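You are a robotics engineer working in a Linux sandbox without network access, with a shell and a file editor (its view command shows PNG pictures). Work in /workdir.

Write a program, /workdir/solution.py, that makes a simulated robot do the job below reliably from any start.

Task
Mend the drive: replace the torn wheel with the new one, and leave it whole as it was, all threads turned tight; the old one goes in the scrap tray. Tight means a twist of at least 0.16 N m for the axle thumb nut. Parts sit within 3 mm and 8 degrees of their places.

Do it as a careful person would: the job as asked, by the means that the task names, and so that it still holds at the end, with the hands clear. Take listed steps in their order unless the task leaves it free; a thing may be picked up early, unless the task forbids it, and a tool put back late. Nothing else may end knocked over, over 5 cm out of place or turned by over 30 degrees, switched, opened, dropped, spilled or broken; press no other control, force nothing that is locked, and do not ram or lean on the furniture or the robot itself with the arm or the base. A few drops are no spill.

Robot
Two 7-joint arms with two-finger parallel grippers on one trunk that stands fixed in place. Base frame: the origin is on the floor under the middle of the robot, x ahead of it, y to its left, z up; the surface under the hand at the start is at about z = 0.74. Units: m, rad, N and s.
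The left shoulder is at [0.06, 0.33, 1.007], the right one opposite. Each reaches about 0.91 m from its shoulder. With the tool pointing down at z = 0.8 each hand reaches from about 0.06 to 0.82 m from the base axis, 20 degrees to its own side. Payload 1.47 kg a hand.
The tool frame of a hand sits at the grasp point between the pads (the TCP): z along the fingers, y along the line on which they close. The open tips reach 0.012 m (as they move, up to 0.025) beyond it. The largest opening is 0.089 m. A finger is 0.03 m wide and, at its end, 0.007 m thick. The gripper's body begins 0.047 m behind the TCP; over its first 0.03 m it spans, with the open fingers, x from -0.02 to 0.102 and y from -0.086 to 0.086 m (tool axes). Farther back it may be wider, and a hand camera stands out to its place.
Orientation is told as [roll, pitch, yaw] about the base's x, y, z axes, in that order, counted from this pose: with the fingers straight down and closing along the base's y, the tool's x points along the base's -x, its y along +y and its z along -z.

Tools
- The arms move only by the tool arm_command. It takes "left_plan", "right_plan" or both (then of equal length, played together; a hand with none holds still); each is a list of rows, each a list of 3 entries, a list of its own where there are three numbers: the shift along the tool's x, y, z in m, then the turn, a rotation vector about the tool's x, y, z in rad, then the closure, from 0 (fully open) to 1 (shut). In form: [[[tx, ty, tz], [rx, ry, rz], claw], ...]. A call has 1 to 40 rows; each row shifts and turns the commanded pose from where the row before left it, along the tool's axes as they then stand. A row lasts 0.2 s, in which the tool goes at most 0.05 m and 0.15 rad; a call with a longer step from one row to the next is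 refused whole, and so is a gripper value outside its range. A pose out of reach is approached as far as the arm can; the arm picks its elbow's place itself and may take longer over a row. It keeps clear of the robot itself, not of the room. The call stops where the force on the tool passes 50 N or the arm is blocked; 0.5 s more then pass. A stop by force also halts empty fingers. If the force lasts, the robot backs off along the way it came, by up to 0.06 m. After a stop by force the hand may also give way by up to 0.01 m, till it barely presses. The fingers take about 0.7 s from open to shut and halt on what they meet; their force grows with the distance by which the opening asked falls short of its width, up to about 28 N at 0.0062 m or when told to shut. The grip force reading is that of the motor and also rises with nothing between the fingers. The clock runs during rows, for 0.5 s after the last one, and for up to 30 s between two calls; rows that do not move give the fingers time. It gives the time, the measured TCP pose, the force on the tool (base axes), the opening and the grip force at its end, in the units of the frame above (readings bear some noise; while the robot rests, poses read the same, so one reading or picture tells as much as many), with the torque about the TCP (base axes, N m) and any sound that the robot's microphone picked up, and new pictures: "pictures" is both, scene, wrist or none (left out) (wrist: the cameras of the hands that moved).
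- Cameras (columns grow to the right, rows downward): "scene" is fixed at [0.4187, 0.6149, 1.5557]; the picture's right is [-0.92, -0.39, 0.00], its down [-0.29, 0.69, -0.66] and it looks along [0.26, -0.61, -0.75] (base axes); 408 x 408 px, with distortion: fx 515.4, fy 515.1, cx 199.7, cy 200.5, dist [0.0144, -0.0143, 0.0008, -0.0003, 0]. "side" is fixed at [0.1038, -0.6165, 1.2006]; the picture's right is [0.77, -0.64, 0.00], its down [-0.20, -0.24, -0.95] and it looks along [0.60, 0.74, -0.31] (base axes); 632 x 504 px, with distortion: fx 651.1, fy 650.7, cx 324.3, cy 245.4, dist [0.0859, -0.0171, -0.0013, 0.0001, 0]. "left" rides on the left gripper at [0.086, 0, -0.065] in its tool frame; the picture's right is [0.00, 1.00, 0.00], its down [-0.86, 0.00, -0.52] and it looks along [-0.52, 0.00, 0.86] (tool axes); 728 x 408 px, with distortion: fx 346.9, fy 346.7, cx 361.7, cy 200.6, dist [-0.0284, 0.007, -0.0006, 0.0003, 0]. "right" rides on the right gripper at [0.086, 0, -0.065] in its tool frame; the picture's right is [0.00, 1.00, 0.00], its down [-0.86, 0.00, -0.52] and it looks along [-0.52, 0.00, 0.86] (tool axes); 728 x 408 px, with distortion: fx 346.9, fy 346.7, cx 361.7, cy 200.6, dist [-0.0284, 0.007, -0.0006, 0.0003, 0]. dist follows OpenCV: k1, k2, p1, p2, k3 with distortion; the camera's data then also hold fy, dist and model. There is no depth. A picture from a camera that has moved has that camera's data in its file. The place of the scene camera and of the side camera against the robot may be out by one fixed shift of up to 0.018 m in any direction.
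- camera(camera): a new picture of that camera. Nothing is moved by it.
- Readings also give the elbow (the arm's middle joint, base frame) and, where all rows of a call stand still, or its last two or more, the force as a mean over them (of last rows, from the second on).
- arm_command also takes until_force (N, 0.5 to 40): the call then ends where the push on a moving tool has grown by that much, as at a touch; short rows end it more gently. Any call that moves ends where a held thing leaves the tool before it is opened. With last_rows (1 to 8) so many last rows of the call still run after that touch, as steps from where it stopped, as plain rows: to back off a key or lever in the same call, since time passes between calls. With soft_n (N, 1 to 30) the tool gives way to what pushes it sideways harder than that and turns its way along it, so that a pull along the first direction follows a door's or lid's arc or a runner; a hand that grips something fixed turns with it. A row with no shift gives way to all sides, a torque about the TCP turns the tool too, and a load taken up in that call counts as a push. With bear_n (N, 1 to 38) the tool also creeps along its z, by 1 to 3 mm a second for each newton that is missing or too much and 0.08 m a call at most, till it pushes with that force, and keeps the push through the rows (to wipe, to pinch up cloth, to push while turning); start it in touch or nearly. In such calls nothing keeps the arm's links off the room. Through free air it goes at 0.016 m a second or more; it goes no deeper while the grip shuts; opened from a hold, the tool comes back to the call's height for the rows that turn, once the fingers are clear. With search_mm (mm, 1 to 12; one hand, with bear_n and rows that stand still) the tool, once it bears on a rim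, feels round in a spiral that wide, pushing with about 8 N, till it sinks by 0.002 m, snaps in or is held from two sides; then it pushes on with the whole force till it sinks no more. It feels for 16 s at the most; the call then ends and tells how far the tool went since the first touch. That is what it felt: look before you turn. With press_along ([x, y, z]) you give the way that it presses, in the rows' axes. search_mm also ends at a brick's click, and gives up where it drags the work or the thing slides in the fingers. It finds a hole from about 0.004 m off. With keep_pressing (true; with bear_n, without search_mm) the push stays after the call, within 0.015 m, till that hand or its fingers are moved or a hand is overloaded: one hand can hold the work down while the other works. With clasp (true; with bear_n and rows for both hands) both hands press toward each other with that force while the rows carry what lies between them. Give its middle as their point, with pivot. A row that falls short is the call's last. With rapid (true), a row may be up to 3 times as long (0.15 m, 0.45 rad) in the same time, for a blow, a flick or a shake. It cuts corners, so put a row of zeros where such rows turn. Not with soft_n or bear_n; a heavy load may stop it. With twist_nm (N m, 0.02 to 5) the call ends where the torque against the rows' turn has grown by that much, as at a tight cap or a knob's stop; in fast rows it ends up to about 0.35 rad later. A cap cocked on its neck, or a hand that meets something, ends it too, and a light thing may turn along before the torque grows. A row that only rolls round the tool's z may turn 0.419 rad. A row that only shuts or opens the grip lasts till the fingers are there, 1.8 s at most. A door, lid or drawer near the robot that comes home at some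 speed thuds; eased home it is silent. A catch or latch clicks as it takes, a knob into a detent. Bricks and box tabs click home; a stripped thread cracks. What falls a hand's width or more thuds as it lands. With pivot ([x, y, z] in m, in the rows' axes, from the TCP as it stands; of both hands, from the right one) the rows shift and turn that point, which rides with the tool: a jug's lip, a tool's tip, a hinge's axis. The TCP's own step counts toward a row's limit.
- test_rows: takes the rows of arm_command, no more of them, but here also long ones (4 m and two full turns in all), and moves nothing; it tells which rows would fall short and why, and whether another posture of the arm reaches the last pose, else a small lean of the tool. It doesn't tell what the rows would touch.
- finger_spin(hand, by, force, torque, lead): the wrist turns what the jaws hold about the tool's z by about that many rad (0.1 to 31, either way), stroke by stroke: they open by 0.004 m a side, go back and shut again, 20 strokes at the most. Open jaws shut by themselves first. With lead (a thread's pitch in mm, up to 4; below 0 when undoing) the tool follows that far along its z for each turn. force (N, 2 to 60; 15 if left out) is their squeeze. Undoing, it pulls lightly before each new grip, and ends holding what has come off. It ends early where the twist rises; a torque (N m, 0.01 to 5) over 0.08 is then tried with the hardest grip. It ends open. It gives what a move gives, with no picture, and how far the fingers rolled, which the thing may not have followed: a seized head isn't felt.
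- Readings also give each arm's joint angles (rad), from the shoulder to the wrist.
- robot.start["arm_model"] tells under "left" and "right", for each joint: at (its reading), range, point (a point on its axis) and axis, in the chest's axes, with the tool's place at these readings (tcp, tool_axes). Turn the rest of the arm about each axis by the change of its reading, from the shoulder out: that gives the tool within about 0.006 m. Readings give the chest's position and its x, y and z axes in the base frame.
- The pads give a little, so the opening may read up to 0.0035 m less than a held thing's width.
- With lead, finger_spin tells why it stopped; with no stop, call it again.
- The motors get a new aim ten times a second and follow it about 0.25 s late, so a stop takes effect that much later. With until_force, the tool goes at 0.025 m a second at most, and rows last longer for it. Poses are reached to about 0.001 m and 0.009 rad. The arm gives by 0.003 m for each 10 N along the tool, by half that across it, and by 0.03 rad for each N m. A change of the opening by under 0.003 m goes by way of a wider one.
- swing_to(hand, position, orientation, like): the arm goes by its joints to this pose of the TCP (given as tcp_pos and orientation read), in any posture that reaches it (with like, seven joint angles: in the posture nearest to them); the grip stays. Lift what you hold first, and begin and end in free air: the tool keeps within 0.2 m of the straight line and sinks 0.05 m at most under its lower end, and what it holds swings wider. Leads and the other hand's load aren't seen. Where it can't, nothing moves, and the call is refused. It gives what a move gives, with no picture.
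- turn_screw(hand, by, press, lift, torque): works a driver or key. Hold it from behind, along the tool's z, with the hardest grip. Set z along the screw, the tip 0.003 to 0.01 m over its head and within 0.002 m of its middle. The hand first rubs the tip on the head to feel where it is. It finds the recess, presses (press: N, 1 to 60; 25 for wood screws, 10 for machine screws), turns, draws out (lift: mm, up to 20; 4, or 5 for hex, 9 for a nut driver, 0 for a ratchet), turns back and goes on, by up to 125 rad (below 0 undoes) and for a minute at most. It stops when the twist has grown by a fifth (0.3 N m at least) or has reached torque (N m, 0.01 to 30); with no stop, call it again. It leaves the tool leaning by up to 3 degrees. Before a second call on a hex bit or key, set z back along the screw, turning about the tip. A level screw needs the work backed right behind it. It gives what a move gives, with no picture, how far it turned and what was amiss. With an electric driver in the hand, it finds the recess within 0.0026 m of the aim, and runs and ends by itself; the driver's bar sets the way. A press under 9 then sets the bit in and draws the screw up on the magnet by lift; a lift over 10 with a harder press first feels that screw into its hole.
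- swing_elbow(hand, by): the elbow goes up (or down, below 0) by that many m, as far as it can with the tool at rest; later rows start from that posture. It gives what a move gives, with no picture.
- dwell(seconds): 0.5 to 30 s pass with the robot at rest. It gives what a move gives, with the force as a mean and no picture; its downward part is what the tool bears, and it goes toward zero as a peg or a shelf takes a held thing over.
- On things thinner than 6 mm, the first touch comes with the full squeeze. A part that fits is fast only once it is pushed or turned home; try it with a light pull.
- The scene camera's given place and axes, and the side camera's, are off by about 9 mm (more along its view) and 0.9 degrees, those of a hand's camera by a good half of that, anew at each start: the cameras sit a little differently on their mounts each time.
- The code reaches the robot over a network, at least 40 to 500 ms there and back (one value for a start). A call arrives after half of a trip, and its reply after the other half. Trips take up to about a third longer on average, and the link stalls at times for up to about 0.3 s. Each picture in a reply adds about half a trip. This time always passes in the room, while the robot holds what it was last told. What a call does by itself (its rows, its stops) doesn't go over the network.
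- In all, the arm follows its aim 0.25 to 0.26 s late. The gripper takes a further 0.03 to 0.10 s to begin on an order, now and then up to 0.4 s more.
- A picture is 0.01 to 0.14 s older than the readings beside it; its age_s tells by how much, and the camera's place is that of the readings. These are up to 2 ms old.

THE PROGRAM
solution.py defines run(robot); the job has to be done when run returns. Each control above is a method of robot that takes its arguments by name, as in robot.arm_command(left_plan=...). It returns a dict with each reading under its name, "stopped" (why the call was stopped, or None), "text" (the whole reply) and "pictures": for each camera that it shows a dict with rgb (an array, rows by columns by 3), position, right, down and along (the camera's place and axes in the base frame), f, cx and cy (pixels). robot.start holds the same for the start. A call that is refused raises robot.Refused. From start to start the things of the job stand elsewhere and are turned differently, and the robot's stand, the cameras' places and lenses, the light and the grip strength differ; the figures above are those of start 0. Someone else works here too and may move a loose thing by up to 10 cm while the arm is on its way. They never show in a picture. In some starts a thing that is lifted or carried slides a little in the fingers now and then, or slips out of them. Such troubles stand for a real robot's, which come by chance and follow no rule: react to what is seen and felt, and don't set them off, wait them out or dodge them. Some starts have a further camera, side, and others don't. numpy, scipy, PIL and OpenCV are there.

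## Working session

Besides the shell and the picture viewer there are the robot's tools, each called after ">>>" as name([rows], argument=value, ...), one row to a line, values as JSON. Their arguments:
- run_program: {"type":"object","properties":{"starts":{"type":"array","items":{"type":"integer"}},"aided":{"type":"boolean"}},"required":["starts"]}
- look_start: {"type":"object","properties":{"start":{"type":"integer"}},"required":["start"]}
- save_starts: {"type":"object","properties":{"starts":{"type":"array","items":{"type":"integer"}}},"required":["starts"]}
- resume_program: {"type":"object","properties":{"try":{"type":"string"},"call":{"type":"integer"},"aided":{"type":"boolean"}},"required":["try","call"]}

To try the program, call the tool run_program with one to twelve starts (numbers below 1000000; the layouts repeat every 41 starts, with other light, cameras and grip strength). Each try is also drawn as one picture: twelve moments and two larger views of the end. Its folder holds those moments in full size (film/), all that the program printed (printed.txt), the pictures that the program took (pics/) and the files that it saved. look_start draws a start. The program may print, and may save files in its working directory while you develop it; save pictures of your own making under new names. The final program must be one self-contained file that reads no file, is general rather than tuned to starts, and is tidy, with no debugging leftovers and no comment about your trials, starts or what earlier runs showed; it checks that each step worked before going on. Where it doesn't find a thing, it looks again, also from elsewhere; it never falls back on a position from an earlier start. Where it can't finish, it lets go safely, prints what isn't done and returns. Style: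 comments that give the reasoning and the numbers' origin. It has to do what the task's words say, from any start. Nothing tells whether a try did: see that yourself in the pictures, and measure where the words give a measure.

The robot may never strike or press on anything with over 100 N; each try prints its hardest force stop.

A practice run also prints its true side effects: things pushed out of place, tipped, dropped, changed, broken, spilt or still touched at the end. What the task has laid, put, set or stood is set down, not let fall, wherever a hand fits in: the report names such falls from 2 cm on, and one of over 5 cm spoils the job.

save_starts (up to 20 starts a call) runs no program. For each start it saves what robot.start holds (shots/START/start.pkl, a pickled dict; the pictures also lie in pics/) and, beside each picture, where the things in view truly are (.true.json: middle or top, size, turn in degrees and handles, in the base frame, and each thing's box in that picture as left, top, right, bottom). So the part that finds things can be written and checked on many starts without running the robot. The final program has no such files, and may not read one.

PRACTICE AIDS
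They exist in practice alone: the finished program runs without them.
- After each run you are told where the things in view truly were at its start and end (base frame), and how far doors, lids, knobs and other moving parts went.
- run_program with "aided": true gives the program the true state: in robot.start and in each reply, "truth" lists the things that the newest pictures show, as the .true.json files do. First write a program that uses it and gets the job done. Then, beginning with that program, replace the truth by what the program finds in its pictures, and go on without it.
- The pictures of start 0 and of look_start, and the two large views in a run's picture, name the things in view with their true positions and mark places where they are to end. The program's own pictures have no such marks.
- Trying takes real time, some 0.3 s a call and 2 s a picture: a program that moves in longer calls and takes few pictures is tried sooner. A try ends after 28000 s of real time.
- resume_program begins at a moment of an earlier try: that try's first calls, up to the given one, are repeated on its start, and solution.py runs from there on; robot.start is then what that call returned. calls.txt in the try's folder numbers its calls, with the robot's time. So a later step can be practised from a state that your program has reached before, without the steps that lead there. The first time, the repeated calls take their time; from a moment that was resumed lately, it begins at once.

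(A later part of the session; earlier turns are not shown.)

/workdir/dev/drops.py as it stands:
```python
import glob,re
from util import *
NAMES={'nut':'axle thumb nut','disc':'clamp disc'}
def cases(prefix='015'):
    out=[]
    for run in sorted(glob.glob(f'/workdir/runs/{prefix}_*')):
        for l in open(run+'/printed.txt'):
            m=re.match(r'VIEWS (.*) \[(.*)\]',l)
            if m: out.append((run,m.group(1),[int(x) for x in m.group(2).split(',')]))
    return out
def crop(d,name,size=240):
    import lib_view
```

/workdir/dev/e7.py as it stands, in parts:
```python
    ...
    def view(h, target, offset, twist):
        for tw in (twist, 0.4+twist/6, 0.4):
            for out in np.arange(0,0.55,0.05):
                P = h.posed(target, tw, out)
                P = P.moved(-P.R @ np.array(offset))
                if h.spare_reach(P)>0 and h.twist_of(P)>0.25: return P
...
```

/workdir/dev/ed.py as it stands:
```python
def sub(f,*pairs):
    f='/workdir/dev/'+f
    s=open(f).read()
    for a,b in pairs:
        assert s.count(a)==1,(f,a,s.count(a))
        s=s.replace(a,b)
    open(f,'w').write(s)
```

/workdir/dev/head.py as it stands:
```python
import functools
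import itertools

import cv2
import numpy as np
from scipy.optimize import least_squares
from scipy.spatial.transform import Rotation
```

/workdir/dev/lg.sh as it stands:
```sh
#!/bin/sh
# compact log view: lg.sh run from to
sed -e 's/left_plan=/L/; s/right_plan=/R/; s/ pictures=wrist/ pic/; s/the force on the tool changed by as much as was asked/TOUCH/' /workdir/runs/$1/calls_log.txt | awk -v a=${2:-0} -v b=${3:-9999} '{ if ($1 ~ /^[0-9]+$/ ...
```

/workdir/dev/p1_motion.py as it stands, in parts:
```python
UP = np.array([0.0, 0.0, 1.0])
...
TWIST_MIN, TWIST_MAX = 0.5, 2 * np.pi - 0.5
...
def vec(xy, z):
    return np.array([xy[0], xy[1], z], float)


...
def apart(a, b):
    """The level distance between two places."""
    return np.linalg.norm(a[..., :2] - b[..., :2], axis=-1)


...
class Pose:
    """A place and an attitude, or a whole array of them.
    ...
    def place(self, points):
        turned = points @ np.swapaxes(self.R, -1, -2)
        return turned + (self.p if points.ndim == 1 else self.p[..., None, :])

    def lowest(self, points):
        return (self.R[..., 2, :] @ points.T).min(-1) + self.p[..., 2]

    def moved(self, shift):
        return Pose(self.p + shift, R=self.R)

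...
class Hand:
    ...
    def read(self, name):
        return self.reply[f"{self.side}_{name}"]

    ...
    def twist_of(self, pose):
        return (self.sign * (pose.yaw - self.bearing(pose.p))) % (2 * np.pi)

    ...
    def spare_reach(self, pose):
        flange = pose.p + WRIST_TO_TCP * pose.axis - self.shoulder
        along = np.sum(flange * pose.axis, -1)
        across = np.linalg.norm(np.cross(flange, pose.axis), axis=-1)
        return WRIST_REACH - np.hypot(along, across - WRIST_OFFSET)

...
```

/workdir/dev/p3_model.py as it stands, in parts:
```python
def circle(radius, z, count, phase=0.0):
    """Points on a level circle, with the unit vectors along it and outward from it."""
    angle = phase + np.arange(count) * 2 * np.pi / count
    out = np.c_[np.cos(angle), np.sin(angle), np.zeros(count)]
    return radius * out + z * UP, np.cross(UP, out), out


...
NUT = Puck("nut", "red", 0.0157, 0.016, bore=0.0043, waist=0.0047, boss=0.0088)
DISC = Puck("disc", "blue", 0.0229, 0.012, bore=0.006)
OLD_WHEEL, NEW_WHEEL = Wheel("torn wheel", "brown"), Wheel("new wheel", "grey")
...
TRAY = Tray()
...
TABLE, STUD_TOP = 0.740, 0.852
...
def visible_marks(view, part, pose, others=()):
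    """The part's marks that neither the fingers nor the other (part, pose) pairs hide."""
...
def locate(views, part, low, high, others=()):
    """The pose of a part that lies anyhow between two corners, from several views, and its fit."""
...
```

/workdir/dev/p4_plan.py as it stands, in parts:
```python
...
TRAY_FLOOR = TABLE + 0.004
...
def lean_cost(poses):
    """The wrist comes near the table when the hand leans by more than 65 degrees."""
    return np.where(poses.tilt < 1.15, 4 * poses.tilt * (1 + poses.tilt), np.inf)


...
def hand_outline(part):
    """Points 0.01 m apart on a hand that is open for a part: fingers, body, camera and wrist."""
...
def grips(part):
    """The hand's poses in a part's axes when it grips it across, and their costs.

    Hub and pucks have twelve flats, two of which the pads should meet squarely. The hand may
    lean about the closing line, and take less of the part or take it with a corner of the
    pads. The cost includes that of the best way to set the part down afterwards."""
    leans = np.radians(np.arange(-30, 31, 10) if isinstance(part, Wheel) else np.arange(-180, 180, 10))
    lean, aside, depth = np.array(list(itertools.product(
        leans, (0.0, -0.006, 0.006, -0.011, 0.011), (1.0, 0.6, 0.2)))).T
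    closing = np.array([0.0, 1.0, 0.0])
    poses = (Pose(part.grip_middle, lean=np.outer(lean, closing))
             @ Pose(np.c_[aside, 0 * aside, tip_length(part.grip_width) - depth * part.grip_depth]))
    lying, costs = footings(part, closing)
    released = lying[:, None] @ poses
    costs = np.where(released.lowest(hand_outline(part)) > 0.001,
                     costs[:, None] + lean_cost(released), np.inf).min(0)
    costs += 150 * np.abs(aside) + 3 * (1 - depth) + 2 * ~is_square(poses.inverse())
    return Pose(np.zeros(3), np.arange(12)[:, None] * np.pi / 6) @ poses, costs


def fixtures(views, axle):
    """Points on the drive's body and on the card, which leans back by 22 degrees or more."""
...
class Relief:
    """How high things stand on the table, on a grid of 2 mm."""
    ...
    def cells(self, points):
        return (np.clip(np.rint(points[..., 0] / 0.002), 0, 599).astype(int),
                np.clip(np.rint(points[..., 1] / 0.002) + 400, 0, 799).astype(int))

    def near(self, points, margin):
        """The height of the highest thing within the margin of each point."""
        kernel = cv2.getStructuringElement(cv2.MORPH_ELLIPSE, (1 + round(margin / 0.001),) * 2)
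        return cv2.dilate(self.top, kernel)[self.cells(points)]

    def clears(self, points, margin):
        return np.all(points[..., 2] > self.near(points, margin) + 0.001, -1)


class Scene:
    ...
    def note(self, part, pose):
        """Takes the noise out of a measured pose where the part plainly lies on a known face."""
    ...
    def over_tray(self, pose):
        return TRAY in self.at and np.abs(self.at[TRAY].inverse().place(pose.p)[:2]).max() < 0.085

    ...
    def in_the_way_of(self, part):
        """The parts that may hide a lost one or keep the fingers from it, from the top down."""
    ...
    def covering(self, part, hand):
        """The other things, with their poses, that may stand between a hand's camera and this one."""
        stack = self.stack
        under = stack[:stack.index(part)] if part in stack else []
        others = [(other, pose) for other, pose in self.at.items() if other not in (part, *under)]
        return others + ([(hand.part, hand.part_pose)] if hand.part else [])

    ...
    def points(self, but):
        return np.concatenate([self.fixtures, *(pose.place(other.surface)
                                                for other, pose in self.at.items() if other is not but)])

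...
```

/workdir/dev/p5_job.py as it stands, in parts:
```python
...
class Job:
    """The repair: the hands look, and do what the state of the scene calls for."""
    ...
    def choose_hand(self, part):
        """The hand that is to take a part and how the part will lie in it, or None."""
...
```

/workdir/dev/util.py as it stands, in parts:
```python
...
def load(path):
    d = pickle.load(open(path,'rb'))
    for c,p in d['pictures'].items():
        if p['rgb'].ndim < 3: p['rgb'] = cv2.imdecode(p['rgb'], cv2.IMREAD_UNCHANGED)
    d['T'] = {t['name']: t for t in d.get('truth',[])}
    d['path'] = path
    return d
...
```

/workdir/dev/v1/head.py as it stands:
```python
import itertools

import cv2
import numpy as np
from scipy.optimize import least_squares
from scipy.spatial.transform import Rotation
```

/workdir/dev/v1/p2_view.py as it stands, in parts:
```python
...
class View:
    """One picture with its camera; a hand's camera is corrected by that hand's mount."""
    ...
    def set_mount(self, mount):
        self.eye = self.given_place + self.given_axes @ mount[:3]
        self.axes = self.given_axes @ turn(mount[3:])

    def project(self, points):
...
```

```bash
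cd /workdir/dev; cat util.py t20.py; ./lg.sh 018_start45 60 130 200 | tail -70; ls ../runs/018_start45
```

```text
import pickle, glob, cv2, numpy as np
def load(path):
    d = pickle.load(open(path,'rb'))
    for c,p in d['pictures'].items():
        if p['rgb'].ndim < 3: p['rgb'] = cv2.imdecode(p['rgb'], cv2.IMREAD_UNCHANGED)
    d['T'] = {t['name']: t for t in d.get('truth',[])}
    d['path'] = path
    return d
def views(run, tag=None):
    L = [load(f) for f in sorted(glob.glob(f'/workdir/runs/{run}/v*.pkl'))]
    return [d for d in L if tag is None or d['tag']==tag]
def mosaic(ims, cols, out='/workdir/tmp/m.png', scale=1.0):
    h=max(i.shape[0] for i in ims); w=max(i.shape[1] for i in ims)
    ims=[np.pad(i if i.ndim==3 else np.dstack([i]*3),((0,h-i.shape[0]),(0,w-i.shape[1]),(0,0))) for i in ims]
    while len(ims)%cols: ims.append(np.zeros_like(ims[0]))
    M=np.vstack([np.hstack(ims[r:r+cols]) for r in range(0,len(ims),cols)])
    if scale!=1: M=cv2.resize(M,None,fx=scale,fy=scale,interpolation=cv2.INTER_AREA if scale<1 else cv2.INTER_CUBIC)
    cv2.imwrite(out, M[:,:,::-1])
import sys,time; sys.path.insert(0,'/workdir/dev')
from drops import *
exec(''.join(open('/workdir/dev/'+f).read() for f in ('head.py','p1_motion.py','p2_view.py','p3_model.py')))
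PARTS={p.name:p for p in (NUT,DISC,OLD_WHEEL,NEW_WHEEL,TRAY)}
class FakeHand:
    part=None
    def __init__(s,d):
        side=list(d['pictures'])[0]; s.mount=d['mount']; s.opening=d[side+'_gripper_width']
        s.pose=Pose(d[side+'_tcp_pos'],R=Rotation.from_euler('xyz',d[side+'_orientation']).as_matrix())
def V(d): return View(list(d['pictures'].values())[0],FakeHand(d))
def AT(d): return {PARTS[n]:Pose(*v) for n,v in d['at'].items()}
def draw(view,part,pose,others=()):
    im=np.clip(view.rgb,0,255).astype(np.uint8).copy()
    m=visible_marks(view,part,pose,others)
    for u,v in (view.project(pose.place(m.points)) if len(m.points) else []): cv2.circle(im,(int(round(u)),int(round(v))),1,(255,255,0),-1)
    return im
if __name__=='__main__':
    rng=np.random.default_rng(1); R={}
    for run,name,ns in cases():
        key=f'{run[-2:]}:{ns[0]}'
        if len(ns)<4 or not (name in sys.argv[1].split(',') or key in sys.argv[1].split(',')): continue
        D=[load(f'{run}/v{n:03d}.pkl') for n in ns]; part=PARTS[name]
        T=[d['T'][NAMES.get(name,name)] for d in D if NAMES.get(name,name) in d['T']]
        if not T: continue
        t=T[-1]; views=[V(d) for d in D]
        others=[(p,q) for p,q in AT(D[0]).items() if p is not part]
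        c=np.array(t['centre'])+np.r_[rng.uniform(-.06,.06,2),0]
        t0=time.time(); pose,share=locate(views,part,c[:2]-.15,np.minimum(c[:2]+.15,[D[0]['axle'][0][0]+.17,9]),others)
        e=(pose.place(part.height/2*UP)-t['centre'])*1e3; tt=t['tilt'] if part is NUT else min(t['tilt'],180-t['tilt'])
        et=np.degrees(pose.tilt)-tt
        print(key,name,'share %.2f'%share,'err',np.round(e,1),'tilt',t['tilt'],'%.1f'%et,'%.0fs'%(time.time()-t0),'BAD' if np.abs(e).max()>2.5 or abs(et)>6 else '',flush=True)
        R[key]=(name,np.array(pose.p),np.array(pose.R),share)
    pickle.dump(R,open('/workdir/tmp/loc_%s.pkl'%sys.argv[1][:4].strip(),'wb'))
65 338.5 lookouts/travel/move  R35 [0.4606, -0.0384, 0.9998] [-0.005, -0.002, 0.023] F [0.2, 0.2, -0.2] Tz 0.02 w 0.0886 j237 0.07 0.271 -2.515  | 
66 339.3 free_place/lookouts/look  R1 pic [0.4607, -0.0384, 0.9997] [-0.006, -0.002, 0.021] F [0.1, 0.7, 0.3] Tz -0.02 w 0.0886 j237 0.07 0.271 -2.515  | 
      # PRINT Bringing the disc to the mat.
67 342.9 look_down/travel/move  R11 [0.6145, -0.1283, 0.9188] [0.0, 0.003, -1.044] F [-0.6, -0.3, 0.2] Tz 0.01 w 0.0886 j237 0.443 -0.007 -1.754  | 
68 343.7 look_down/confirm/look  R1 pic [0.6144, -0.1283, 0.9188] [0.0, 0.003, -1.044] F [-0.1, 0.5, -0.5] Tz 0.0 w 0.0886 j237 0.443 -0.007 -1.754  | 
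      # recognise disc True [0.94] [ 0.6152 -0.1293  0.826 ] err [0.2 0.7 0. ] yaw 0.0 tilt 0 truth [0.615, -0.13, 0.832] tilt 0
69 345.6 approach/travel/move  R5 [0.614, -0.1299, 0.8738] [-0.001, 0.004, -1.07] F [0.6, 0.3, 0.1] Tz 0.03 w 0.0616 j237 0.487 -0.005 -1.731  | 
70 346.4 approach/confirm/look  R1 pic [0.6141, -0.1299, 0.874] [0.0, 0.004, -1.07] F [-0.3, 0.1, -0.2] Tz 0.03 w 0.0616 j237 0.487 -0.005 -1.731  | 
      # recognise disc True [0.87] [ 0.6152 -0.1293  0.826 ] err [0.2 0.7 0. ] yaw 0.0 tilt 0 truth [0.615, -0.13, 0.832] tilt 0
71 347.8 approach/settle/move  R3 [0.616, -0.1296, 0.8741] [-0.003, -0.005, -1.07] F [0.5, 0.4, -0.8] Tz 0.01 w 0.0616 j237 0.496 -0.009 -1.724  | 
72 349.6 take/approach/feel  R6 until_force=6 [0.6163, -0.1292, 0.8509] [-0.002, 0.004, -1.068] F [0.1, 0.6, -0.7] Tz -0.02 w 0.0616 j237 0.525 -0.002 -1.731  | 
73 351.3 shift/take/work_fingers  R2 [0.6154, -0.129, 0.8511] [-0.005, 0.003, -1.07] F [-1.9, -1.3, 1.2] Tz -0.02 w 0.046 j237 0.525 -0.002 -1.728  | 
74 353.5 take/lift/feel  R8 until_force=10 [0.6165, -0.129, 0.8797] [-0.002, 0.002, -1.07] F [-0.2, 0.2, -0.5] Tz -0.02 w 0.046 j237 0.489 0.002 -1.728  | 
75 355.1 lift/rise/move  R5 [0.6178, -0.1291, 0.9198] [-0.002, 0.002, -1.07] F [0.1, 0.0, -0.4] Tz -0.02 w 0.046 j237 0.454 0.007 -1.726  | 
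76 362.6 deliver/travel/move  R34 [0.6055, -0.2645, 0.92] [-0.005, 0.002, 0.874] F [0.0, 1.0, 0.4] Tz -0.01 w 0.046 j237 0.387 -0.728 2.194  | 
77 363.4 deliver/measure_hold/look  R1 pic [0.6055, -0.2645, 0.9201] [-0.005, 0.002, 0.876] F [-0.5, -0.5, -0.9] Tz 0.01 w 0.046 j237 0.387 -0.728 2.194  | 
      # hold disc [0.83] [  2.2   0.1 -25.9] rel 0.4 err [ 0.9  1.1 -0.9] yaw 0.0 tilt 0 truth [0.606, -0.264, 0.901] tilt 0
78 365.8 deliver/set_down/move  R8 [0.6068, -0.2665, 0.8005] [-0.005, 0.002, 0.876] F [0.0, -0.5, 0.5] Tz -0.03 w 0.0456 j237 0.574 -0.614 2.093  | 
79 368.5 deliver/set_down/feel  R11 until_force=3 [0.6048, -0.265, 0.7652] [-0.007, 0.0, 0.866] F [-0.6, -0.2, 0.9] Tz -0.04 w 0.0456 j237 0.637 -0.572 2.072  | stopped in row 11 (right hand): TOUCH; 
80 369.7 set_down/release/work_fingers  R2 [0.6048, -0.265, 0.7652] [-0.007, 0.0, 0.866] F [0.2, 0.0, -0.1] Tz 0.04 w 0.0613 j237 0.637 -0.572 2.072  | 
81 372.3 release/rise/move  R10 [0.6064, -0.2648, 0.9191] [-0.007, 0.0, 0.866] F [-0.5, -0.4, 0.1] Tz 0.01 w 0.0613 j237 0.387 -0.707 2.206  | 
82 373.5 look_down/travel/move  R3 [0.606, -0.2636, 0.9198] [0.0, 0.007, 0.866] F [0.0, 0.2, 0.0] Tz 0.01 w 0.0889 j237 0.391 -0.705 2.208  | 
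83 374.3 look_down/confirm/look  R1 pic [0.606, -0.2637, 0.9198] [0.0, 0.007, 0.866] F [0.1, 0.0, 0.0] Tz 0.01 w 0.0889 j237 0.391 -0.705 2.208  | 
      # recognise disc True [0.91] [ 0.6056 -0.2637  0.74  ] err [0.6 1.3 0. ] yaw 0.0 tilt 0 truth [0.605, -0.265, 0.746] tilt 0
84 377.3 inspect/travel/move  R11 [0.6412, -0.0865, 0.9228] [0.001, -0.003, 1.882] F [-0.1, 0.4, 0.1] Tz 0.01 w 0.0889 j237 0.627 -0.407 1.517  | 
85 378.1 search/inspect/look  R1 pic [0.6411, -0.0866, 0.9228] [0.001, -0.003, 1.88] F [-0.6, 0.3, 0.5] Tz 0.01 w 0.0889 j237 0.627 -0.407 1.518  | 
86 381.4 inspect/travel/move  R13 [0.6413, -0.0869, 0.9181] [0.0, 0.002, -3.0] F [-0.3, -0.5, -0.9] Tz -0.02 w 0.0889 j237 0.6 -0.19 0.19  | 
87 382.2 search/inspect/look  R1 pic [0.6413, -0.0871, 0.918] [0.0, 0.002, -3.002] F [0.0, 0.5, 0.0] Tz 0.0 w 0.0889 j237 0.6 -0.19 0.192  | 
88 385.5 inspect/travel/move  R13 [0.6409, -0.0871, 0.9209] [0.0, -0.003, -1.602] F [-0.8, 1.1, 0.0] Tz -0.01 w 0.0889 j237 0.592 0.063 -1.121  | 
89 386.3 search/inspect/look  R1 pic [0.641, -0.087, 0.9209] [0.0, -0.004, -1.604] F [1.0, -0.4, -0.2] Tz -0.01 w 0.0889 j237 0.592 0.063 -1.119  | 
90 389.6 inspect/travel/move  R13 [0.6412, -0.0873, 0.9185] [0.005, 0.0, -0.203] F [0.3, -1.7, 0.6] Tz 0.0 w 0.0889 j237 0.613 0.319 -2.438  | 
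91 390.4 search/inspect/look  R1 pic [0.6411, -0.0873, 0.9185] [0.005, 0.0, -0.203] F [-0.1, 0.3, 0.3] Tz 0.01 w 0.0889 j237 0.611 0.319 -2.436  | 
      # inspect nut True [0.35, 0.64] [ 0.6413 -0.0869  0.7831] err [ 0.6  0.6 -0. ] yaw 0.0 tilt 69 truth [0.637, -0.094, 0.786] tilt 68
      # PRINT Bringing the torn wheel to the tray.
92 397.8 look_down/travel/move  R5 [0.6162, -0.1297, 0.9211] [-0.003, -0.005, -0.522] F [0.0, 0.1, 0.2] Tz 0.01 w 0.0889 j237 0.457 0.271 -2.187  | 
93 398.6 look_down/confirm/look  R1 pic [0.6163, -0.1296, 0.9212] [-0.003, -0.005, -0.52] F [-0.6, 0.1, -0.3] Tz -0.01 w 0.0889 j237 0.457 0.271 -2.187  | 
      # recognise torn wheel True [0.94] [ 0.6152 -0.1293  0.792 ] err [ 0.2 -0.3  0. ] yaw -0.0 tilt 0 truth [0.615, -0.129, 0.809] tilt 0
94 400.6 approach/travel/move  R5 [0.6129, -0.1284, 0.8608] [0.0, 0.002, -0.527] F [0.5, 0.1, -0.3] Tz 0.02 w 0.0471 j237 0.513 0.227 -2.182  | 
95 401.4 approach/confirm/look  R1 pic [0.6129, -0.1284, 0.8611] [0.0, 0.002, -0.527] F [0.6, -0.3, 0.0] Tz 0.02 w 0.0471 j237 0.513 0.227 -2.182  | 
      # recognise torn wheel True [0.85] [ 0.6152 -0.1293  0.792 ] err [ 0.2 -0.3  0. ] yaw 0.0 tilt 0 truth [0.615, -0.129, 0.809] tilt 0
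96 402.7 approach/settle/move  R3 [0.6169, -0.1302, 0.8631] [0.0, 0.002, -0.527] F [0.4, 1.0, 1.3] Tz 0.01 w 0.0471 j237 0.518 0.225 -2.187  | 
97 403.9 approach/settle/move  R3 [0.6145, -0.1296, 0.8635] [0.0, 0.001, -0.519] F [-0.2, 0.8, -0.2] Tz 0.03 w 0.0471 j237 0.513 0.229 -2.194  | 
98 405.7 take/approach/feel  R6 until_force=6 [0.6146, -0.1283, 0.8404] [0.0, 0.004, -0.527] F [0.2, -0.2, -0.5] Tz -0.02 w 0.0471 j237 0.546 0.223 -2.178  | 
99 407.5 shift/take/work_fingers  R2 [0.6145, -0.1287, 0.8406] [-0.001, 0.002, -0.527] F [-1.1, -3.0, 0.9] Tz -0.01 w 0.0343 j237 0.546 0.222 -2.175  | 
100 411.4 take/lift/feel  R16 until_force=10 [0.6148, -0.1285, 0.9032] [-0.001, 0.002, -0.527] F [0.8, -0.3, -1.6] Tz 0.04 w 0.0343 j237 0.471 0.241 -2.189  | 
101 412.6 lift/rise/move  R3 [0.616, -0.1283, 0.92] [-0.001, 0.002, -0.527] F [0.7, -0.1, -2.3] Tz -0.01 w 0.0343 j237 0.459 0.244 -2.192  | 
102 415.1 deliver/travel/move  R9 [0.5568, 0.0607, 0.9188] [0.0, 0.002, 0.131] F [-0.1, -0.3, -1.2] Tz 0.0 w 0.0343 j237 0.639 0.415 -2.464  | 
103 415.9 deliver/measure_hold/look  R1 pic [0.5569, 0.0605, 0.919] [0.0, 0.002, 0.131] F [-0.1, 0.2, -1.9] Tz 0.0 w 0.0343 j237 0.637 0.415 -2.464  | 
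      # hold torn wheel [0.73] [  1.    0.4 -48.3] rel 0.6 err [-0.4 -0.1  0.7] yaw -0.6 tilt 1 truth [0.558, 0.061, 0.887] tilt 0
104 416.8 deliver/confirm/look  R1 pic [0.5569, 0.0604, 0.9189] [0.0, 0.002, 0.131] F [-0.3, -0.6, -2.5] Tz -0.02 w 0.0343 j237 0.637 0.415 -2.464  | 
      # recognise scrap tray True [0.75] [0.5585 0.062  0.7399] err [0.5 1.  0.4] yaw -0.3 tilt 0 truth [0.558, 0.061, 0.752] tilt 0
105 419.0 deliver/set_down/move  R7 [0.5579, 0.0629, 0.8277] [-0.004, 0.007, 0.138] F [0.0, 0.1, -1.5] Tz 0.03 w 0.0343 j237 0.747 0.393 -2.44  | 
106 421.8 deliver/set_down/feel  R11 until_force=3 [0.5566, 0.0602, 0.7926] [-0.004, 0.009, 0.138] F [-0.3, -0.4, -1.3] Tz -0.01 w 0.0343 j237 0.785 0.351 -2.443  | stopped in row 11 (right hand): TOU
107 423.0 set_down/release/work_fingers  R2 [0.5567, 0.0605, 0.7928] [-0.004, 0.009, 0.138] F [-0.2, 0.0, -0.2] Tz -0.05 w 0.0473 j237 0.785 0.351 -2.443  | 
108 425.4 release/rise/move  R9 [0.5571, 0.0605, 0.9194] [-0.004, 0.007, 0.138] F [0.8, -0.3, -0.4] Tz -0.01 w 0.0473 j237 0.644 0.401 -2.477  | 
109 426.7 look_down/travel/move  R3 [0.5586, 0.0622, 0.9204] [-0.003, -0.002, 0.138] F [-0.4, -1.4, -0.2] Tz -0.01 w 0.0887 j237 0.646 0.4 -2.473  | 
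110 427.5 look_down/confirm/look  R1 pic [0.5586, 0.0622, 0.9205] [-0.003, -0.002, 0.138] F [0.5, -0.6, 0.3] Tz -0.01 w 0.0887 j237 0.644 0.4 -2.473  | 
      # recognise torn wheel True [0.85] [0.5578 0.0611 0.744 ] err [-0.2  0.1  0. ] yaw 0.1 tilt 0 truth [0.558, 0.061, 0.761] tilt 0
111 429.8 inspect/travel/move  R8 [0.6404, -0.0876, 0.9185] [0.002, 0.005, -0.204] F [0.1, 0.5, -0.9] Tz -0.02 w 0.0887 j237 0.613 0.312 -2.438  | 
112 430.6 search/inspect/look  R1 pic [0.6403, -0.0875, 0.9184] [0.0, 0.005, -0.204] F [-0.2, -1.2, 0.4] Tz -0.01 w 0.0887 j237 0.613 0.312 -2.438  | 
113 433.9 inspect/travel/move  R13 [0.6424, -0.0866, 0.9204] [-0.002, 0.0, -1.604] F [-0.2, 0.5, 0.7] Tz -0.04 w 0.0887 j237 0.6 0.087 -1.112  | 
114 434.7 search/inspect/look  R1 pic [0.6424, -0.0865, 0.9204] [-0.002, 0.0, -1.604] F [-0.5, 0.6, 0.1] Tz 0.0 w 0.0887 j237 0.6 0.087 -1.114  | 
115 438.1 inspect/travel/move  R13 [0.6412, -0.0871, 0.92] [-0.004, 0.005, -3.005] F [0.5, 0.1, -0.5] Tz 0.03 w 0.0887 j237 0.593 -0.18 0.199  | 
116 438.9 search/inspect/look  R1 pic [0.6413, -0.0871, 0.92] [-0.004, 0.005, -3.005] F [0.2, 1.2, 1.2] Tz 0.03 w 0.0887 j237 0.593 -0.18 0.199  | 
117 442.2 inspect/travel/move  R13 [0.6413, -0.0878, 0.9202] [0.002, 0.001, 1.878] F [-0.2, -0.4, 0.3] Tz -0.02 w 0.0887 j237 0.627 -0.401 1.522  | 
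118 443.0 search/inspect/look  R1 pic [0.6413, -0.0877, 0.9203] [0.002, 0.0, 1.878] F [-0.8, -0.6, 0.0] Tz 0.0 w 0.0887 j237 0.627 -0.401 1.522  | 
      # inspect nut True [0.8, 0.56] [ 0.6503 -0.0477  0.7558] err [ 0.4  0.9 -0.3] yaw 0.0 tilt 90 truth [0.642, -0.048, 0.756] tilt 90
      # PRINT Stopped: the nut cannot be got at.
119 456.7 attempt/retire/move  R39 [0.4992, -0.4991, 1.0019] [0.0, -0.003, -1.17] F [0.0, -0.2, 0.3] Tz -0.01 w 0.0887 j237 -0.021 -0.452 -2.328  | 
      # PRINT Not done: put the new wheel on; put the disc on; put the nut on; turn the nut tight.
calls.txt
calls_log.txt
film
film.png
pics
printed.txt
solution.py
v004.pkl
v006.pkl
v008.pkl
v010.pkl
v012.pkl
v015.pkl
v017.pkl
v019.pkl
v021.pkl
v023.pkl
v025.pkl
v027.pkl
v030.pkl
v032.pkl
v034.pkl
v036.pkl
v039.pkl
v041.pkl
v048.pkl
v050.pkl
v052.pkl
v054.pkl
v056.pkl
v058.pkl
v060.pkl
v062.pkl
v064.pkl
v066.pkl
v068.pkl
v070.pkl
v077.pkl
v083.pkl
v085.pkl
v087.pkl
v089.pkl
v091.pkl
v093.pkl
v095.pkl
v103.pkl
v104.pkl
v110.pkl
v112.pkl
v114.pkl
v116.pkl
v118.pkl
```

```bash
cd /workdir/dev; cat > off.py <<'EOF'
# offline: rebuild the scene from a recorded picture
import sys,time; sys.path.insert(0,'/workdir/dev')
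from util import *
exec(''.join(open('/workdir/dev/'+f).read() for f in ('head.py','p1_motion.py','p2_view.py','p3_model.py','p4_plan.py','p5_job.py')))
np.set_printoptions(precision=4,suppress=True,linewidth=200)
PARTS={p.name:p for p in (NUT,DISC,OLD_WHEEL,NEW_WHEEL,TRAY)}
class FakeHand:
    part=None
    def __init__(s,d):
        side=list(d['pictures'])[0]; s.mount=d['mount']; s.opening=d[side+'_gripper_width']
        s.pose=Pose(d[side+'_tcp_pos'],R=Rotation.from_euler('xyz',d[side+'_orientation']).as_matrix())
        if d.get('part'): s.part=PARTS[d['part']]; s.hold=Pose(d['hold2'][0],R=d['hold2'][1]); s.part_pose=s.pose@s.hold
def V(d): return View(list(d['pictures'].values())[0],FakeHand(d))
def D(run,n): return load(f'/workdir/runs/{run}/v{n:03d}.pkl')
class FakeRobot:
    def __init__(s,d): s.start=d
def job_at(run,n):
    d=D(run,n); st=int(run.split('start')[1])%41
    j=Job(FakeRobot(load(f'/workdir/shots/{st if st<30 else 0}/start.pkl'))); s=j.scene
    s.axle=Pose(*d['axle']); j.hands.sort(key=lambda h:apart(h.shoulder,s.axle.p))
    cal=[V(load(f)) for f in sorted(glob.glob(f'/workdir/runs/{run}/v*.pkl'))[5:10]]
    for v in cal: v.set_mount(np.zeros(6))
    s.fixtures=fixtures(cal,s.axle)
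    for p,(pp,R) in d['at2'].items(): s.at[PARTS[p]]=Pose(pp,R=R)
    return j
def draw(view,part,pose,others=(),im=None):
    im=np.clip(view.rgb,0,255).astype(np.uint8).copy() if im is None else im
    m=visible_marks(view,part,pose,others)
    for u,v in (view.project(pose.place(m.points)) if len(m.points) else []): cv2.circle(im,(int(round(u)),int(round(v))),1,(255,255,0),-1)
    return im
EOF
cat > t22.py <<'EOF'
from off import *
run='018_start45'
j=job_at(run,118); s=j.scene
views=[V(D(run,n)) for n in (112,114,116,118)]
pose,share=locate(views,NUT,np.array([.5,-.2]),np.array([.75,.1]),s.covering(NUT,j.hands[0]))
print(pose.p,pose.axis,share); s.note(NUT,pose); pose=s.at[NUT]
import pickle; pickle.dump((np.array(pose.p),np.array(pose.R)),open('/workdir/tmp/n45.pkl','wb'))
R=Relief(s.points(NUT)); R2=Relief(pose.place(NUT.surface))
c=R.cells(pose.p); 
im=((np.maximum(R.top,R2.top)-TABLE)*1000)[c[0]-15:c[0]+15,c[1]-20:c[1]+20].astype(int)
for r in im: print(''.join('%3d'%v if v else '  .' for v in r))
EOF
python3 t22.py
```

```text
[ 0.6503 -0.0477  0.7571] [-0.9975  0.0706 -0.0042] 0.8037799596786499
 10 10 10 10 10 10 10 10 10 10 10 10 10  .  .  .  .  .  .  .  .  .  .  .  . 24 24 24 24  3  3  3  3  3  3  3  3  3  3  3
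 10 10 10 10 10 10 10 10 10 10 10 10 10  .  .  .  .  .  .  .  .  .  .  .  . 24 24 24 24 24 24 24 24 24  3  3  3  3  3  3
 10 10 10 10 10 10 10 10 10 10 10 10 10  .  .  .  .  .  .  .  .  .  .  . 24 24 24 24 24 24 24 24 24  . 24 24 24 24  3  3
 10 10 10 10 10 10 10 10 10 10 10 10 10  .  .  .  .  .  .  .  .  .  .  .  .  .  .  . 24 24 24 24 24 24 24 24 24 24 24 24
 10 10 10 10 10 10 10 10 10 10 10 10  .  .  .  .  .  .  .  .  .  .  .  .  .  .  .  .  .  .  .  .  . 24 24 24 24 24 24 24
 10 10 10 10 10 10 10 10 10 10 10 10  .  .  .  .  .  .  .  .  .  .  .  .  .  .  .  .  .  .  .  .  .  .  .  .  .  . 24 24
 10  . 10 10 10 10 10 10 10 10 10 10  .  .  .  .  .  .  .  .  .  .  .  .  .  .  .  .  .  .  .  .  .  .  .  .  .  .  .  .
 10 10 10 10 10 10 10 10 10 10 10 10  . 20 23 26 28 29 30 30 31 31 31 30 29 28  .  .  .  .  .  .  .  .  .  .  .  .  .  .
 10 10 10 10 10 10 10 10 10 10 10 10  . 22 23 26 28 29 30 30 31 31 30 30 29 28 27 25 22 16  .  .  .  .  .  .  .  .  .  .
 10 10 10 10 10 10 10 10 10 10 10 10  . 22 25 26 28 29 30 31 31 31 30 30 29 28 27 25 22  .  .  .  .  .  .  .  .  .  .  .
 10 10 10 10 10 10 10 10 10 10 10 10  . 22 25 26 28 30 30 31 31 31 30 30 29 28 27 24 22  .  .  .  .  .  .  .  .  .  .  .
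 10 10 10 10 10 10 10 10 10 10 10 10  . 22 25 26 28 30 30 31 31 31 31 30 29 28 27 24 20  .  .  .  .  .  .  .  .  .  .  .
 10 10 10 10 10 10 10 10 10 10 10 10 16 22 25 26 29 30 30 31 31 31 31 30 29 28 27 24 20  .  .  .  .  .  .  .  .  .  .  .
 10 10 10 10 10 10 10 10 10 10 10 10  .  .  .  . 29 30 30 31 31 31 31 30 29 28 27 24 20  .  .  .  .  .  .  .  .  .  .  .
 10 10 10 10 10 10 10 10 10 10 10 10  .  .  .  . 19 22 23 24 24 24 23 22 21 17  .  .  .  .  .  .  .  .  .  .  .  .  .  .
 10 10 10 10 10 10 10 10 10 10 10 10  .  .  .  . 19 22 23 24 24 24 23 22 21 15  .  .  .  .  .  .  .  .  .  .  .  .  .  .
 10 10 10 10 10 10 10 10 10 10 10 10  .  .  .  .  .  .  .  .  .  .  .  .  .  .  .  .  .  .  .  .  .  .  .  .  .  .  .  .
 10 10 10 10 10 10 10 10 10 10 10 10  .  .  .  .  .  .  .  .  .  .  .  .  .  .  .  .  .  .  .  .  .  .  .  .  .  .  .  .
 10 10 10 10 10 10 10 10 10 10 10 10  .  .  .  .  .  .  .  .  .  .  .  .  .  .  .  .  .  .  .  .  .  .  .  .  .  .  .  .
 10 10 10 10 10 10 10 10 10 10 10  .  .  .  .  .  .  .  .  .  .  .  .  .  .  .  .  .  .  .  .  .  .  .  .  .  .  .  .  .
 10 10 10 10 10 10 10 10 10 10 10  .  .  .  .  .  .  .  .  .  .  .  .  .  .  .  .  .  .  .  .  .  .  .  .  .  .  .  .  .
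 10 10 10 10 10 10 10 10 10 10 10  .  .  .  .  .  .  .  .  .  .  .  .  .  .  .  .  .  .  .  .  .  .  .  .  .  .  .  .  .
 10 10 10 10 14 14 14 10 10 10 10  .  .  .  .  .  .  .  .  .  .  .  .  .  .  .  .  .  .  .  .  .  .  .  .  .  .  .  .  .
 10 10 10 14 14 14 14 14 10 10 10  .  .  .  .  .  .  .  .  .  .  .  .  .  .  .  .  .  .  .  .  .  .  .  .  .  .  .  .  .
 10 10 10 14 14 14 14 14 10 10 10  .  .  .  .  .  .  .  .  .  .  .  .  .  .  .  .  .  .  .  .  .  .  .  .  .  .  .  .  .
 10 10 10 14 14 14 14 14 14 10 10  .  .  .  .  .  .  .  .  .  .  .  .  .  .  .  .  .  .  .  .  .  .  .  .  .  .  .  .  .
 10 10 10 14 14 14 14 14 10 10 10  .  .  .  .  .  .  .  .  .  .  .  .  .  .  .  .  .  .  .  .  .  .  .  .  .  .  .  .  .
 10 10 10 10 14 14 14 10 10 10 10  .  .  .  .  .  .  .  .  .  .  .  .  .  .  .  .  .  .  .  .  .  .  .  .  .  .  .  .  .
 10 10 10 10 10 10 10 10 10 10 10  .  .  .  .  .  .  .  .  .  .  .  .  .  .  .  .  .  .  .  .  .  .  .  .  .  .  .  .  .
 10 10 10 10 10 10 10 10 10 10 10  .  .  .  .  .  .  .  .  .  .  .  .  .  .  .  .  .  .  .  .  .  .  .  .  .  .  .  .  .
```

```bash
cd /workdir/dev; cat > t22.py <<'EOF'
from off import *
run='018_start45'
j=job_at(run,118); s=j.scene
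p,R=pickle.load(open('/workdir/tmp/n45.pkl','rb'))
s.note(NUT,Pose(p,R=R)); pose=s.at[NUT]
print(pose.R)
poses,costs=grips(NUT); poses=pose@poses; costs=costs+lean_cost(poses)
print(poses.p.shape,np.isfinite(costs).sum())
around=s.points(NUT)
for h in j.hands:
    spare=h.spare_reach(poses.moved(.03*UP)); tw=h.twist_of(poses)
    ok=np.isfinite(costs)&(spare>0)&(tw>TWIST_MIN)&(tw<TWIST_MAX)
    P=poses[np.nonzero(ok)]; out=P.place(hand_outline(NUT))
    a=Relief(around).clears(out,.002); b=Relief(pose.place(NUT.surface)).clears(out,.002)
    print(h.side,ok.sum(),a.sum(),b.sum(),(a&b).sum())
    pen=(Relief(around).near(out,.002)+.001-out[...,2])
    for i in np.argsort(pen.max(1))[:6]:
        k=np.argmax(pen[i]); print('  ',np.degrees(P[i].own_lean),'%.0f'%np.degrees(P[i].yaw),P[i].p,'pen %.4f'%pen[i].max(),hand_outline(NUT)[k],out[i,k])
EOF
python3 t22.py
```

```text
[[ 0.0054 -0.0705 -0.9975]
 [ 0.0175 -0.9974  0.0706]
 [-0.9998 -0.0179 -0.0042]]
(12, 540, 3) 1590
right 779 0 167 0
   [-1.0281 -9.7588  0.    ] 176 [ 0.6498 -0.0481  0.7776] pen 0.0010 [-0.015   0.0317 -0.0249] [ 0.6581 -0.08    0.75  ]
   [-1.0232  0.2401  0.    ] 176 [ 0.6509 -0.0482  0.779 ] pen 0.0014 [-0.015   0.0317 -0.0249] [ 0.6637 -0.0804  0.7536]
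   [-1.0281 -9.7588  0.    ] 176 [ 0.6492 -0.048   0.7743] pen 0.0043 [-0.015   0.0317 -0.0249] [ 0.6576 -0.0799  0.7467]
   [-1.0232  0.2401  0.    ] 176 [ 0.6509 -0.0481  0.7756] pen 0.0047 [-0.015   0.0317 -0.0249] [ 0.6637 -0.0804  0.7503]
   [-1.0281 -9.7588  0.    ] 176 [ 0.6547 -0.0484  0.7767] pen 0.0059 [-0.015   0.0317 -0.0249] [ 0.6631 -0.0803  0.7491]
   [ -1.0437 -19.7577   0.    ] 176 [ 0.6375 -0.0473  0.7813] pen 0.0076 [ 0.     -0.0237 -0.0249] [ 0.6308 -0.0226  0.7583]
left 635 0 123 0
   [-1.0232  0.2401  0.    ] 176 [ 0.6509 -0.0482  0.779 ] pen 0.0014 [-0.015   0.0317 -0.0249] [ 0.6637 -0.0804  0.7536]
   [28.9767  0.2506  0.    ] 176 [ 0.6517 -0.0365  0.7761] pen 0.0021 [ 0.015  -0.0317 -0.0249] [ 0.638  -0.0199  0.7389]
   [-1.0232  0.2401  0.    ] 176 [ 0.6509 -0.0481  0.7756] pen 0.0047 [-0.015   0.0317 -0.0249] [ 0.6637 -0.0804  0.7503]
   [28.9767  0.2506  0.    ] 176 [ 0.6516 -0.0382  0.7731] pen 0.0050 [ 0.015  -0.0317 -0.0249] [ 0.6379 -0.0215  0.736 ]
   [29.1062 -8.8789  0.    ] 173 [ 0.6506 -0.0371  0.7748] pen 0.0052 [-0.015  -0.0317 -0.0249] [ 0.6622 -0.0233  0.7358]
   [29.1062 -8.8789  0.    ] 173 [ 0.6555 -0.0379  0.7741] pen 0.0059 [-0.015  -0.0317 -0.0249] [ 0.6671 -0.0241  0.7351]
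```

```bash
cd /workdir/dev; cat t13.py | head -40; nproc; cat > t23.py <<'EOF'
# offline: how often can a puck that lies near the fixtures not be gripped?
from off import *
import off
rng=np.random.default_rng(int(sys.argv[1]))
res={}
for run in sorted(glob.glob('/workdir/runs/018_*')):
    run=run.split('/')[-1]; j=job_at(run,39 if os.path.exists(f'/workdir/runs/{run}/v039.pkl') else int(sorted(glob.glob(f'/workdir/runs/{run}/v*.pkl'))[16][-7:-4])) if (os:=__import__('os')) else 0
    s=j.scene
    for p in (NUT,DISC,OLD_WHEEL): s.at.pop(p,None)
    for part,tip in ((NUT,90),(NUT,0),(NUT,180),(DISC,90),(DISC,0)):
        n=0
        while n<8:
            s.at.pop(NUT,None); s.at.pop(DISC,None)
            a=rng.uniform(0,2*np.pi); r=rng.uniform(.03,.16); yaw=rng.uniform(0,2*np.pi)
            pose=Pose(vec(s.axle.p+r*np.array([np.cos(a),np.sin(a),0]),0),yaw)@Pose(np.zeros(3),lean=(0,np.radians(tip),0))@Pose(-part.middle)
            pts=pose.place(part.surface); floor=Relief(s.points(part)).near(pts,0)
            lift=(floor-pts[:,2]).max(); pose=pose.moved(lift*UP)
            low=pose.lowest(part.surface)
            if not any(abs(low-f)<3e-4 for f in (TABLE,TABLE+.01,TRAY_FLOOR)): continue
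            n+=1; s.at[part]=pose
            ok=j.choose_hand(part) is not None
            if not ok:
                for w in s.in_the_way_of(part):
                    keep=s.at.pop(w); ok=ok or j.choose_hand(part) is not None; s.at[w]=keep
            res.setdefault((part.name,tip),[]).append(ok)
            if not ok: print(run,part.name,tip,'r %.3f a %.0f yaw %.0f low %.3f'%(r,np.degrees(a),np.degrees(yaw),low),'tray' if s.over_tray(pose) else '',flush=True)
print({k:(sum(v),len(v)) for k,v in res.items()})
EOF
for k in 1 2 3; do timeout 550 python3 t23.py $k > ../tmp/t23_$k.txt 2>&1 & done; wait; cat ../tmp/t23_?.txt
```

```text
# offline: planning on layouts 0..29 from the true places
import sys; sys.path.insert(0,'/workdir/dev')
from util import *
import json,time
exec(''.join(open(f'/workdir/dev/{n}.py').read() for n in ['head','p1_motion','p2_view','p3_model','p4_plan','p5_job']))
class FakeRobot:
    def __init__(s,d): s.start=d
class Blind:
    def paint(s,c,p): return np.abs(p[...,0]-s.x)>.061
def truth(s):
    T={}
    for f in glob.glob(f'/workdir/shots/{s}/pics/*.true.json'):
        for t in json.load(open(f))['things']: T[t['name']]=t
    return T
for k in range(30):
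    d=load(f'/workdir/shots/{k}/start.pkl'); T=truth(k)
    j=Job(FakeRobot(d)); s=j.scene; s.axle=Pose(vec(T['torn wheel']['centre'],.838),-np.pi/2)
    b=Blind(); b.x=s.axle.p[0]; s.fixtures=fixtures([b],s.axle)
    j.hands.sort(key=lambda h:apart(h.shoulder,s.axle.p))
    s.note(TRAY,Pose(vec(T['scrap']['top'] if 'scrap' in T else T['scrap tray']['centre'],.74),np.radians(T.get('scrap',T.get('scrap tray'))['yaw'])))
    s.note(NEW_WHEEL,Pose(vec(T['new wheel']['centre'],.74),np.radians(T['new wheel']['yaw'])))
    for p in (OLD_WHEEL,DISC,NUT): s.note(p,s.axle.at_height(SEAT[p]))
    class Green:
        def paint(s,c,p): return np.ones(p.shape[:-1])
    j.lookouts=lambda h:[Green()]
    o=f'{k} {j.hands[0].side[0]}:'; t0=time.time()
    try:
      for _ in range(12):
        w=s.wanted()
        if not w: break
        c=j.choose_hand(w[0])
        if not c: o+=f' NO GRIP {w[0].name}'; break
        h,hold=c; part=w[0]; place=j.next_stop(h,part,hold); cost=s.grip(h,part,s.at[part])[1]
        s.at.pop(part); goal=s.landing(h,part,hold,place); s.note(part,goal)
        o+=f' {part.name[:3]}/{h.side[0]}{cost:.1f}'+('' if is_square(hold) else f'(lean{np.degrees(hold.tilt):.0f})')+'>'+('A' if s.over_axle(place) else 'T' if s.over_tray(place) else 'm')
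    except Trouble as e: o+=' '+str(e)
    print(o,'%.0fs'%(time.time()-t0),flush=True)
2
018_start41 nut 90 r 0.132 a 119 yaw 109 low 0.740 
018_start41 nut 90 r 0.051 a 100 yaw 349 low 0.750 
018_start41 nut 180 r 0.112 a 38 yaw 137 low 0.740 
018_start41 disc 90 r 0.062 a 359 yaw 92 low 0.750 
018_start44 nut 90 r 0.148 a 34 yaw 272 low 0.740 
018_start45 nut 90 r 0.048 a 28 yaw 270 low 0.750 
018_start46 nut 90 r 0.130 a 14 yaw 86 low 0.740 
018_start46 nut 90 r 0.157 a 45 yaw 296 low 0.740 
018_start46 disc 90 r 0.058 a 203 yaw 115 low 0.750 
018_start47 nut 90 r 0.054 a 187 yaw 86 low 0.750 
018_start47 disc 90 r 0.057 a 337 yaw 49 low 0.750 
018_start48 nut 90 r 0.050 a 307 yaw 37 low 0.750 
018_start48 nut 90 r 0.056 a 82 yaw 170 low 0.750 
{('nut', 90): (55, 64), ('nut', 0): (64, 64), ('nut', 180): (63, 64), ('disc', 90): (61, 64), ('disc', 0): (64, 64)}
018_start41 nut 0 r 0.098 a 122 yaw 78 low 0.740 
018_start43 nut 90 r 0.054 a 47 yaw 281 low 0.750 
018_start43 nut 0 r 0.149 a 88 yaw 144 low 0.744 tray
018_start44 nut 90 r 0.057 a 65 yaw 335 low 0.750 
018_start44 disc 90 r 0.054 a 346 yaw 87 low 0.750 
018_start45 nut 90 r 0.117 a 100 yaw 221 low 0.744 tray
018_start45 nut 180 r 0.130 a 99 yaw 129 low 0.744 tray
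018_start45 disc 90 r 0.138 a 69 yaw 288 low 0.740 
018_start46 nut 90 r 0.140 a 55 yaw 331 low 0.740 
018_start47 nut 90 r 0.142 a 116 yaw 9 low 0.740 
018_start48 nut 90 r 0.048 a 360 yaw 90 low 0.750 
018_start48 nut 90 r 0.126 a 12 yaw 285 low 0.740 
018_start48 disc 90 r 0.154 a 39 yaw 259 low 0.740 
{('nut', 90): (57, 64), ('nut', 0): (62, 64), ('nut', 180): (63, 64), ('disc', 90): (61, 64), ('disc', 0): (64, 64)}
018_start41 nut 90 r 0.051 a 172 yaw 264 low 0.750 
018_start41 nut 90 r 0.057 a 335 yaw 227 low 0.750 
018_start41 disc 90 r 0.139 a 341 yaw 268 low 0.740 
018_start42 nut 90 r 0.048 a 346 yaw 42 low 0.750 
018_start43 nut 90 r 0.099 a 74 yaw 326 low 0.740 
018_start43 nut 90 r 0.153 a 20 yaw 282 low 0.740 
018_start44 nut 90 r 0.049 a 268 yaw 345 low 0.750 
018_start44 disc 90 r 0.057 a 157 yaw 65 low 0.750 
018_start45 nut 90 r 0.144 a 336 yaw 86 low 0.740 
{('nut', 90): (57, 64), ('nut', 0): (64, 64), ('nut', 180): (64, 64), ('disc', 90): (62, 64), ('disc', 0): (64, 64)}
```

```bash
cd /workdir/dev; cat > /tmp/e.py <<'EOF'
import sys; sys.path.insert(0,'/workdir/dev')
from ed import sub
sub('p4_plan.py',
("(1.0, 0.6, 0.2)))).T","(1.0, 0.6, 0.2, -0.2)))).T"),
("3 * (1 - depth) + 2","3 * (1 - depth) + 4 * (depth < 0) + 2"))
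EOF
python3 /tmp/e.py; for k in 1 2; do timeout 550 python3 t23.py $k > ../tmp/t23_$k.txt 2>&1 & done; wait; cat ../tmp/t23_[12].txt
```

```text
018_start41 nut 90 r 0.051 a 100 yaw 349 low 0.750 
018_start41 nut 180 r 0.112 a 38 yaw 137 low 0.740 
018_start45 nut 90 r 0.048 a 28 yaw 270 low 0.750 
018_start46 nut 90 r 0.130 a 14 yaw 86 low 0.740 
018_start47 nut 90 r 0.054 a 187 yaw 86 low 0.750 
018_start48 nut 90 r 0.050 a 307 yaw 37 low 0.750 
018_start48 nut 90 r 0.056 a 82 yaw 170 low 0.750 
{('nut', 90): (58, 64), ('nut', 0): (64, 64), ('nut', 180): (63, 64), ('disc', 90): (64, 64), ('disc', 0): (64, 64)}
018_start44 nut 90 r 0.057 a 65 yaw 335 low 0.750 
018_start44 disc 90 r 0.054 a 346 yaw 87 low 0.750 
018_start45 nut 180 r 0.130 a 99 yaw 129 low 0.744 tray
018_start46 nut 90 r 0.140 a 55 yaw 331 low 0.740 
018_start48 nut 90 r 0.048 a 360 yaw 90 low 0.750 
018_start48 disc 90 r 0.154 a 39 yaw 259 low 0.740 
{('nut', 90): (61, 64), ('nut', 0): (64, 64), ('nut', 180): (63, 64), ('disc', 90): (62, 64), ('disc', 0): (64, 64)}
```

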